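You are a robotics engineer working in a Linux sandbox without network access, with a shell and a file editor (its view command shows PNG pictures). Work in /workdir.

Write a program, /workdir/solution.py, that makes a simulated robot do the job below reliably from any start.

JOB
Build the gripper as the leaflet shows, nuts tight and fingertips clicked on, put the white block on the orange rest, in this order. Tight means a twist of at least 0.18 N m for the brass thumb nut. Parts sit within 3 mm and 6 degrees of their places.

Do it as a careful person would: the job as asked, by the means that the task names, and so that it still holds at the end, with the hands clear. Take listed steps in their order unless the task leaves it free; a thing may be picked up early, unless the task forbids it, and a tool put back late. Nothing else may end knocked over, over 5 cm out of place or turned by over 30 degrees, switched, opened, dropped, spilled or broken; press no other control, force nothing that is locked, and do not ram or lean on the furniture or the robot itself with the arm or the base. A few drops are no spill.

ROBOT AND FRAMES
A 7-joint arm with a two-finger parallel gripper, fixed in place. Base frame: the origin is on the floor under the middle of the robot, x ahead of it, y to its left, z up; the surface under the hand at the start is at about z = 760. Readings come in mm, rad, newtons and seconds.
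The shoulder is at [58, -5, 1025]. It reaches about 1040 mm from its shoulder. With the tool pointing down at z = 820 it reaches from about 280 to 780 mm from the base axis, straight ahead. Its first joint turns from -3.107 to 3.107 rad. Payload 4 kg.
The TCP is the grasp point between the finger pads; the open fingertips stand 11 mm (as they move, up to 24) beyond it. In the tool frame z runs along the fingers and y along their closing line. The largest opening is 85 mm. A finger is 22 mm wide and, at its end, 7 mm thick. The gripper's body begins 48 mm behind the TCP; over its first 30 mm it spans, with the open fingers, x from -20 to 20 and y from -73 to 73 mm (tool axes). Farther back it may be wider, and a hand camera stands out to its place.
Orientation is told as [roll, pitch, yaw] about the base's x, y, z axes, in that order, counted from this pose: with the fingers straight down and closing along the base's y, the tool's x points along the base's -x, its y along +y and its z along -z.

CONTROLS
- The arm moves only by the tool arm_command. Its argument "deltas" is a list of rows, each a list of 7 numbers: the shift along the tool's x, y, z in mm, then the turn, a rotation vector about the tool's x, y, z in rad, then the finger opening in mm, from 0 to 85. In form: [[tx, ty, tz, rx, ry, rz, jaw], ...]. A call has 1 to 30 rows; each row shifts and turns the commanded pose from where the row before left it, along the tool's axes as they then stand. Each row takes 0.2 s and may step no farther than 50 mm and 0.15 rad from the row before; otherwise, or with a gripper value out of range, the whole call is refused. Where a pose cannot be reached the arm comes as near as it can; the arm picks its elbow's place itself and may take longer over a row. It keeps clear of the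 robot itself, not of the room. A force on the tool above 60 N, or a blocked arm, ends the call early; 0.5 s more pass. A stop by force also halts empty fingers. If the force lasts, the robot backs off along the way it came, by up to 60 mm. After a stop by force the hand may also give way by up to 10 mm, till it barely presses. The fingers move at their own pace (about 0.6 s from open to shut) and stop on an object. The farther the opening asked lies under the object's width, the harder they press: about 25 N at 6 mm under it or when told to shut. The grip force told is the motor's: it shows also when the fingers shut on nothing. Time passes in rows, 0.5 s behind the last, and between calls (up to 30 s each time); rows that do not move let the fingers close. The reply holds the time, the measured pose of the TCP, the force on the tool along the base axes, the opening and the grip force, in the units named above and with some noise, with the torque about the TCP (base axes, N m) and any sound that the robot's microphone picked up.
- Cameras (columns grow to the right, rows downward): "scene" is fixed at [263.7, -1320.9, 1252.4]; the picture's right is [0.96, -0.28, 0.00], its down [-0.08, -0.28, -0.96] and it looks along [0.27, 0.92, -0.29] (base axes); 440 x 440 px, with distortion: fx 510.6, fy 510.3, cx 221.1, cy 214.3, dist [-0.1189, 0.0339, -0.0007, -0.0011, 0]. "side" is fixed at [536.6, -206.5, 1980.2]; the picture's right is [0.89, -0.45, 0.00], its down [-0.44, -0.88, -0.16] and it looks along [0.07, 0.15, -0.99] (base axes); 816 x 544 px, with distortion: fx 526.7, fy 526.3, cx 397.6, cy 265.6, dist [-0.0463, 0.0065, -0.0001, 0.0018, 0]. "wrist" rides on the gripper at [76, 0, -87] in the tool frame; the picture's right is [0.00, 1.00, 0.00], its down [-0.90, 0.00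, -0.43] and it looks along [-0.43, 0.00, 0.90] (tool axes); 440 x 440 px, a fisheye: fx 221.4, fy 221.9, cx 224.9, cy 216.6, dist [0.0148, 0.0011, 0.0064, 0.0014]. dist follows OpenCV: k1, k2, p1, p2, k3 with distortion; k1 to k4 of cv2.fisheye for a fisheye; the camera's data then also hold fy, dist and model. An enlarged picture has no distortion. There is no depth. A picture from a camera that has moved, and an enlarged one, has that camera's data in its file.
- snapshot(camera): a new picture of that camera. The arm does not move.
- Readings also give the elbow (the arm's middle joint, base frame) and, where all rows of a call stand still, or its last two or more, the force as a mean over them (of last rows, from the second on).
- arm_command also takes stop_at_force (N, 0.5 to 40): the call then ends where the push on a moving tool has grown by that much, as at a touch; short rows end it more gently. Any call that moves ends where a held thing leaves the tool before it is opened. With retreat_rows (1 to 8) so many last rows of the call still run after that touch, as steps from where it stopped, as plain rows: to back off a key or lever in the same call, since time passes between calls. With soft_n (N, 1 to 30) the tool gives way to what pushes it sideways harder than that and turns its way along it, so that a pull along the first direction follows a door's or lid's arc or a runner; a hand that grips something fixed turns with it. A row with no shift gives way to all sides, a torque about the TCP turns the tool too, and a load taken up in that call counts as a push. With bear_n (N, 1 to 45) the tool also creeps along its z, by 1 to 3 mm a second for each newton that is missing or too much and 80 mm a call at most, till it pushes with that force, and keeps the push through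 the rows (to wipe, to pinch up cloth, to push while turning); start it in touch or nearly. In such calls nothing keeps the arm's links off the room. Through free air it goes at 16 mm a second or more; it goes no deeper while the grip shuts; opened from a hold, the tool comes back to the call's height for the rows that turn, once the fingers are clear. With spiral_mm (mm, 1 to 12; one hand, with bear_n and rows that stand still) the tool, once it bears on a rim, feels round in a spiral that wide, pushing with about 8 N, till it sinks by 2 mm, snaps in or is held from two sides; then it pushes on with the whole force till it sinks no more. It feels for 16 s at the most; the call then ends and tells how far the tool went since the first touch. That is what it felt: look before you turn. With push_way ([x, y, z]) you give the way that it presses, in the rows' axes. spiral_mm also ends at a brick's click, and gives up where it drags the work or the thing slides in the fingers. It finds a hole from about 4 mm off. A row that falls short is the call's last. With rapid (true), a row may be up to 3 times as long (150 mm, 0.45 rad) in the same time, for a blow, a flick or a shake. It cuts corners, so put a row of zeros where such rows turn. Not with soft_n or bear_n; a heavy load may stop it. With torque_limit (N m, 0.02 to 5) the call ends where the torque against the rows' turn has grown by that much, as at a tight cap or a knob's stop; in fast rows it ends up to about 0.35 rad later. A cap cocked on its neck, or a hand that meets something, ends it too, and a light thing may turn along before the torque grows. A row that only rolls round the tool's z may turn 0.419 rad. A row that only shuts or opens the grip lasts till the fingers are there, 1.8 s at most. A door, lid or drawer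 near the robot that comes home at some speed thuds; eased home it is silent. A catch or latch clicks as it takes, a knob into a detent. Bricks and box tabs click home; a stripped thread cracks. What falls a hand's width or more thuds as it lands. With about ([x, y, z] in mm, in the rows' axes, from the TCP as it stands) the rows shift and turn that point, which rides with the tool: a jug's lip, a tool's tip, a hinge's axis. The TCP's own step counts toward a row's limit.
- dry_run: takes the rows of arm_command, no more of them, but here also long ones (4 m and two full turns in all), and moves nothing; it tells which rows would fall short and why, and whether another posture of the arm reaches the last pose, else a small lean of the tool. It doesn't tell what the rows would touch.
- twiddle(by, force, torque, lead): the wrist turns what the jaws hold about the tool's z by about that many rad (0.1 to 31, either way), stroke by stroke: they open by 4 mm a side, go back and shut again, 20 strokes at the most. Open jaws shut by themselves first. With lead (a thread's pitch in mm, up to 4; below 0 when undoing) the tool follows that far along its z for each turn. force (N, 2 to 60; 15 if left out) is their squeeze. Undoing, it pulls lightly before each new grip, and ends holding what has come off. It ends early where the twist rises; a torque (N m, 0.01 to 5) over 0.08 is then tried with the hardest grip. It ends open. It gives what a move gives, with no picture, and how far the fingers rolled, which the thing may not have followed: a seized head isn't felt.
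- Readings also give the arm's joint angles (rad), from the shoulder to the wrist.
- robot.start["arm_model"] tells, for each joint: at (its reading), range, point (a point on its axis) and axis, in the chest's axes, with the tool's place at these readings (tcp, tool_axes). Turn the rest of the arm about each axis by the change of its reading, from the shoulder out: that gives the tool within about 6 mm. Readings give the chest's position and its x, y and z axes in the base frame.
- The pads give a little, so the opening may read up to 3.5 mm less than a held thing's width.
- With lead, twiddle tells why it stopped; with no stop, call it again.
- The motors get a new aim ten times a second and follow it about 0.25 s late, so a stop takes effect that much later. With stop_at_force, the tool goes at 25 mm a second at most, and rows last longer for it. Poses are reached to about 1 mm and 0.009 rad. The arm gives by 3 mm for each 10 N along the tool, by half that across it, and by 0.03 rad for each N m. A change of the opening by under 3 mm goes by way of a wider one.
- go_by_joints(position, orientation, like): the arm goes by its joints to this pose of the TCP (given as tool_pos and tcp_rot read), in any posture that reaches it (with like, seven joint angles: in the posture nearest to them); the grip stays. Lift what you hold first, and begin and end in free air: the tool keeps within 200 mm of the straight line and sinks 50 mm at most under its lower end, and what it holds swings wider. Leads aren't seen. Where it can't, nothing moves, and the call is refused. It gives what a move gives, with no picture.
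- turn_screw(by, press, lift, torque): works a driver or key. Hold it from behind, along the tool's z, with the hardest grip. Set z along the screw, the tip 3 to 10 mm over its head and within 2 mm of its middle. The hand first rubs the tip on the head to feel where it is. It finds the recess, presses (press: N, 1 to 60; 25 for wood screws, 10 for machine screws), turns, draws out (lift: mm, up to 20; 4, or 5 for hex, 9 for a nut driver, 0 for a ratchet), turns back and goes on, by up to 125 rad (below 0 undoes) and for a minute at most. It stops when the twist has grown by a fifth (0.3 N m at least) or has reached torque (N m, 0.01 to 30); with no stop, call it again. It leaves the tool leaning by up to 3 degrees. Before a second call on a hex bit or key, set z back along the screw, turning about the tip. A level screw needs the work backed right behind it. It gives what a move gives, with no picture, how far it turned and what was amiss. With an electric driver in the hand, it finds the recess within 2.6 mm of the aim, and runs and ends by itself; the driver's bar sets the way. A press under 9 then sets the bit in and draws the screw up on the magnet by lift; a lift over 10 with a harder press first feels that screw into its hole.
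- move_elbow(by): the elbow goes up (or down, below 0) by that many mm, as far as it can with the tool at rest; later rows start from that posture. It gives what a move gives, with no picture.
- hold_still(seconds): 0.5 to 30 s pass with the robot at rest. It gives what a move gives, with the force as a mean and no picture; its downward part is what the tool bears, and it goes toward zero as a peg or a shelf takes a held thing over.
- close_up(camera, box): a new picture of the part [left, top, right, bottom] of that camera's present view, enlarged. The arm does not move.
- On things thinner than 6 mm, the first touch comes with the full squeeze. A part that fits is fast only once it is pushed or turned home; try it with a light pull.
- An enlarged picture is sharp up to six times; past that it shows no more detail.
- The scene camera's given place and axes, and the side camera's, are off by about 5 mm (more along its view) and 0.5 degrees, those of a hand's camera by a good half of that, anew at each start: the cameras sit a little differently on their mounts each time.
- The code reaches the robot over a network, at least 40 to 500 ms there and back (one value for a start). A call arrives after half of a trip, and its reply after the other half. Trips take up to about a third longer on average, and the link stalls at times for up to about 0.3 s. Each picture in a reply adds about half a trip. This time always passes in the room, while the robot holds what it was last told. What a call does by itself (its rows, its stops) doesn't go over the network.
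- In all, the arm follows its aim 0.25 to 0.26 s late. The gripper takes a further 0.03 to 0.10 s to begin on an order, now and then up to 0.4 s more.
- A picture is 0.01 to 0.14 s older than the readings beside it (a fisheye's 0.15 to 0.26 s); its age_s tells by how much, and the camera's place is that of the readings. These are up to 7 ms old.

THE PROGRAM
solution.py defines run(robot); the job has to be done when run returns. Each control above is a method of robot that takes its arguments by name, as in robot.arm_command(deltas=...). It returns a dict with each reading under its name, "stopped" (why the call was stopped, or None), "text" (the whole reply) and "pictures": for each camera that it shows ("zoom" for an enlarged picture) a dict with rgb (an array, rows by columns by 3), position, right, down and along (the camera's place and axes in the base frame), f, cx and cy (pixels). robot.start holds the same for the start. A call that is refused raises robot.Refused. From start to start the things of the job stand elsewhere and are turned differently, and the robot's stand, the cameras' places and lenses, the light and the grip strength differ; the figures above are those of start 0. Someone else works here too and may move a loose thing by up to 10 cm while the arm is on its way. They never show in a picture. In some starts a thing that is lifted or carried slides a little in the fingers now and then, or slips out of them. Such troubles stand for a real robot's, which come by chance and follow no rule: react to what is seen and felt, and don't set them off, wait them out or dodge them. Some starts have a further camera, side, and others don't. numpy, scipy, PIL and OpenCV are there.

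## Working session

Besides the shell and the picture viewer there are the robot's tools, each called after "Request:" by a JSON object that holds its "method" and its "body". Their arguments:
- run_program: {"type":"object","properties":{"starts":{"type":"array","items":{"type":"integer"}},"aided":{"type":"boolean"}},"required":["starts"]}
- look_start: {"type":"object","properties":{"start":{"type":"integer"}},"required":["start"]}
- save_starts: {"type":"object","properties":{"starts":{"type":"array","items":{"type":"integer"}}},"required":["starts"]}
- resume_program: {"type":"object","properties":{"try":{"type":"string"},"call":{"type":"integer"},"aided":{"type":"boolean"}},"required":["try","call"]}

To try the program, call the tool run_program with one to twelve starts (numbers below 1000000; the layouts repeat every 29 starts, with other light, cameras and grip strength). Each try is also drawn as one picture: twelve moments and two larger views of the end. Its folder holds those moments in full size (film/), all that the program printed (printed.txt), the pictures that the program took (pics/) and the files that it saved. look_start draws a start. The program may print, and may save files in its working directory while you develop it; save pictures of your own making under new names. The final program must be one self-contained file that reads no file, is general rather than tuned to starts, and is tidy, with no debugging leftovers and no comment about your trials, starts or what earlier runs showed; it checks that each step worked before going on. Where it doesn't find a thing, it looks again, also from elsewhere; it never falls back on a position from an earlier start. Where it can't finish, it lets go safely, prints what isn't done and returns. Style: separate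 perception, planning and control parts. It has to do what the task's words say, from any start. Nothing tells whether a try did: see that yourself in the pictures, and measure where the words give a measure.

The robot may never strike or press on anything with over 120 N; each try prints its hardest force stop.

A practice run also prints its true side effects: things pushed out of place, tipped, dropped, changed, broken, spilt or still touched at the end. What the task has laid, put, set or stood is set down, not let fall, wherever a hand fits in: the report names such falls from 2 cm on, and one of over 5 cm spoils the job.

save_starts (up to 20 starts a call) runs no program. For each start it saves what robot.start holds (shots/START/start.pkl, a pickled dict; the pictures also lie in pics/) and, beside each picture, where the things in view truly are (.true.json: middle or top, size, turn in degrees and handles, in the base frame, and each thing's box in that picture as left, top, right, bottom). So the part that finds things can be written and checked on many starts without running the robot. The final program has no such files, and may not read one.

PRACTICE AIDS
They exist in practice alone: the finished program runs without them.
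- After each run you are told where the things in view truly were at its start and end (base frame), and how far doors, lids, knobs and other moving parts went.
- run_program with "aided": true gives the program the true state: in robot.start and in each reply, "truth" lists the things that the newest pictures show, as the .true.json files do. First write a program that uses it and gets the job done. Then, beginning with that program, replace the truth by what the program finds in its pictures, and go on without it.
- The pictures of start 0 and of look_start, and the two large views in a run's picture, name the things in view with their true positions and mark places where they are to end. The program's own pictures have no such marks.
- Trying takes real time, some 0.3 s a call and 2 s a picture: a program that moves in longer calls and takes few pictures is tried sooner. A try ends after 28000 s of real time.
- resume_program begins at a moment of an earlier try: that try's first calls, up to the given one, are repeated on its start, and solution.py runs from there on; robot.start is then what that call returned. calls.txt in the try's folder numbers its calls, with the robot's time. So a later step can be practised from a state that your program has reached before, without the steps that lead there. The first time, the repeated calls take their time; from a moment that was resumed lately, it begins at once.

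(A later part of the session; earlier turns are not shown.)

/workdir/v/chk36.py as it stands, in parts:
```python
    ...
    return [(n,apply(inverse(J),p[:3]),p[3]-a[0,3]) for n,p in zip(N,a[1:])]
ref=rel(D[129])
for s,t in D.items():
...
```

View /workdir/v/a138.png

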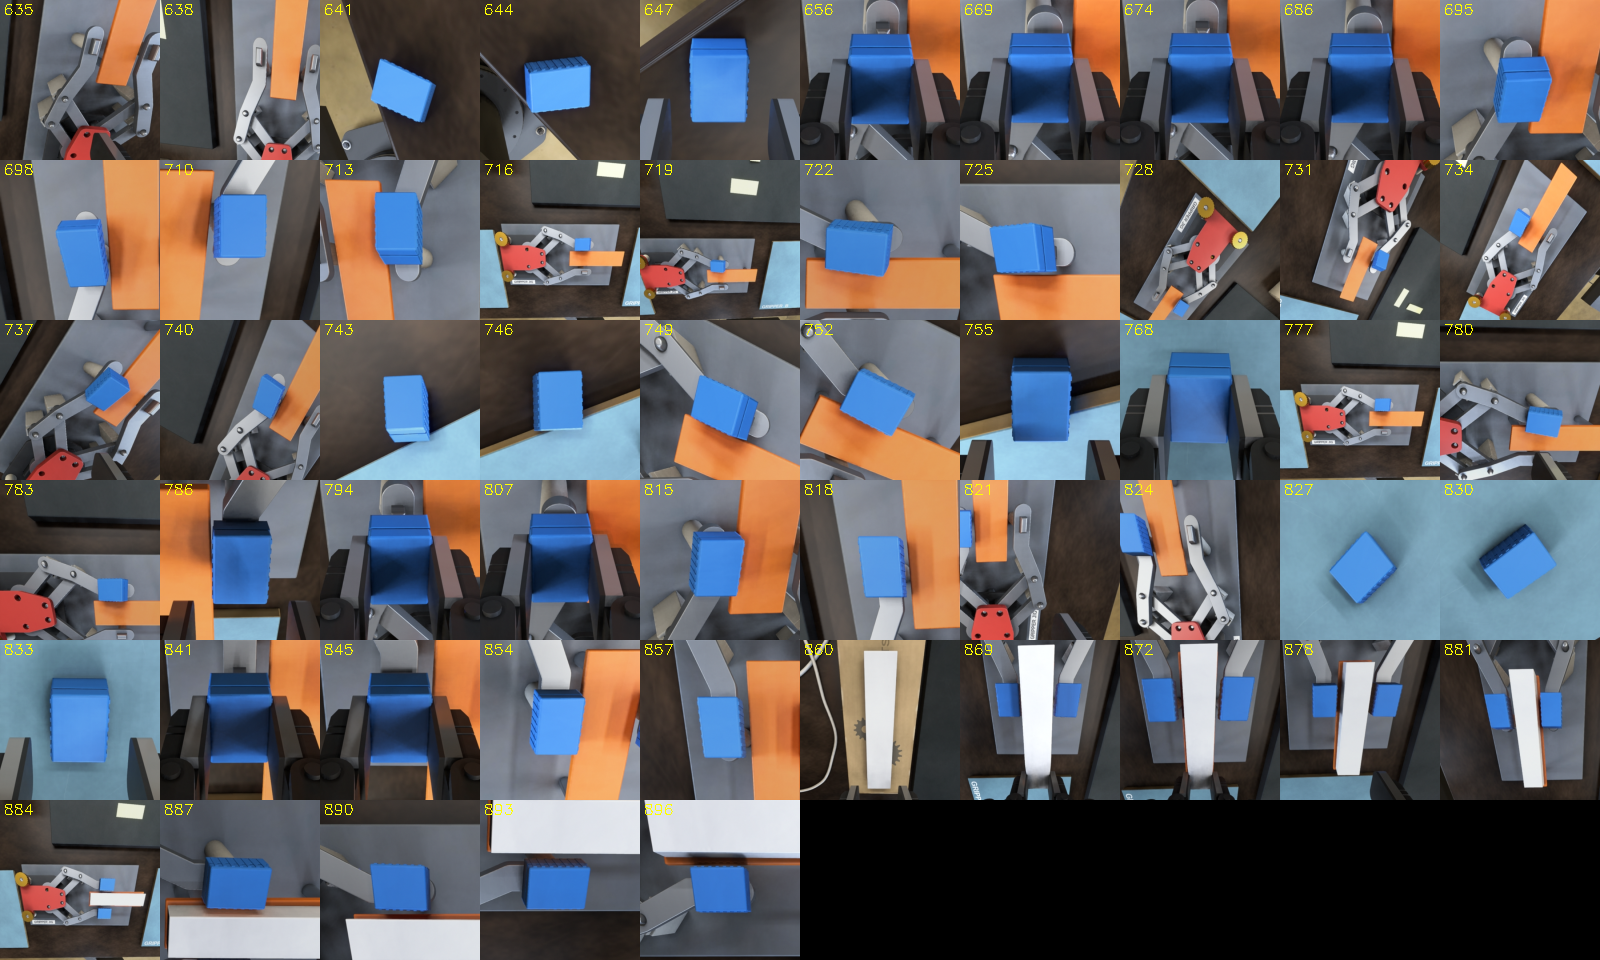

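```bash
cd /workdir; sed -i 's/ref=rel(D\[129\])/ref=rel("465 90 802 -90;483 173 797 -90;495 146 822 -50;438 110 823 -130;506 72 829 -90;502 211 810 0;435 146 823 -130;492 110 823 -50;424 72 829 -90;427 211 810 0;465 172 824 -90;494 33 837 90;502 211 836 0;436 33 837 -90;428 211 836 0;465 8 836 0")/' v/chk36.py; ./py v/chk36.py; cmp solution.py runs/036_start147/solution.py && cmp solution.py runs/035_start124/solution.py && echo "solution.py unchanged"; cat runs/03[56]*/printed.txt | sed 's/^Setback in fitting the [a-z ]*: //; s/row [0-9]*/row/' | cut -c1-70 | sort | uniq -c; grep -l "left the tool\|slipped\|was stopped" runs/03[56]*/printed.txt | wc -l
```

```text
136 worst 1.6 mm (fingertip) worst yaw 1
137 worst 1.5 mm (finger) worst yaw 1
138 worst 2.4 mm (finger) worst yaw 2
139 worst 1.5 mm (fingertip) worst yaw 1
140 worst 1.8 mm (fingertip) worst yaw 1
141 worst 1.5 mm (fingertip) worst yaw 1
142 worst 1.3 mm (spacer) worst yaw 1
143 worst 1.9 mm (fingertip) worst yaw 1
144 worst 1.8 mm (finger) worst yaw 1
145 worst 1.0 mm (link) worst yaw 1
146 worst 1.5 mm (fingertip) worst yaw 1
147 worst 2.0 mm (block) worst yaw 2
solution.py unchanged
     24 The gripper is built and the block is on its rest.
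      9 a move ended early (stopped in row: the held thing left the tool; the 
      1 it caught on the jig.
      1 it did not click.
      7 it is no longer where it was seen.
      1 it slipped out of the fingers.
      2 the arm was stopped on its way.
      5 the fingers did not get a good hold of it.
      1 the hand met something on its way down.
8
```

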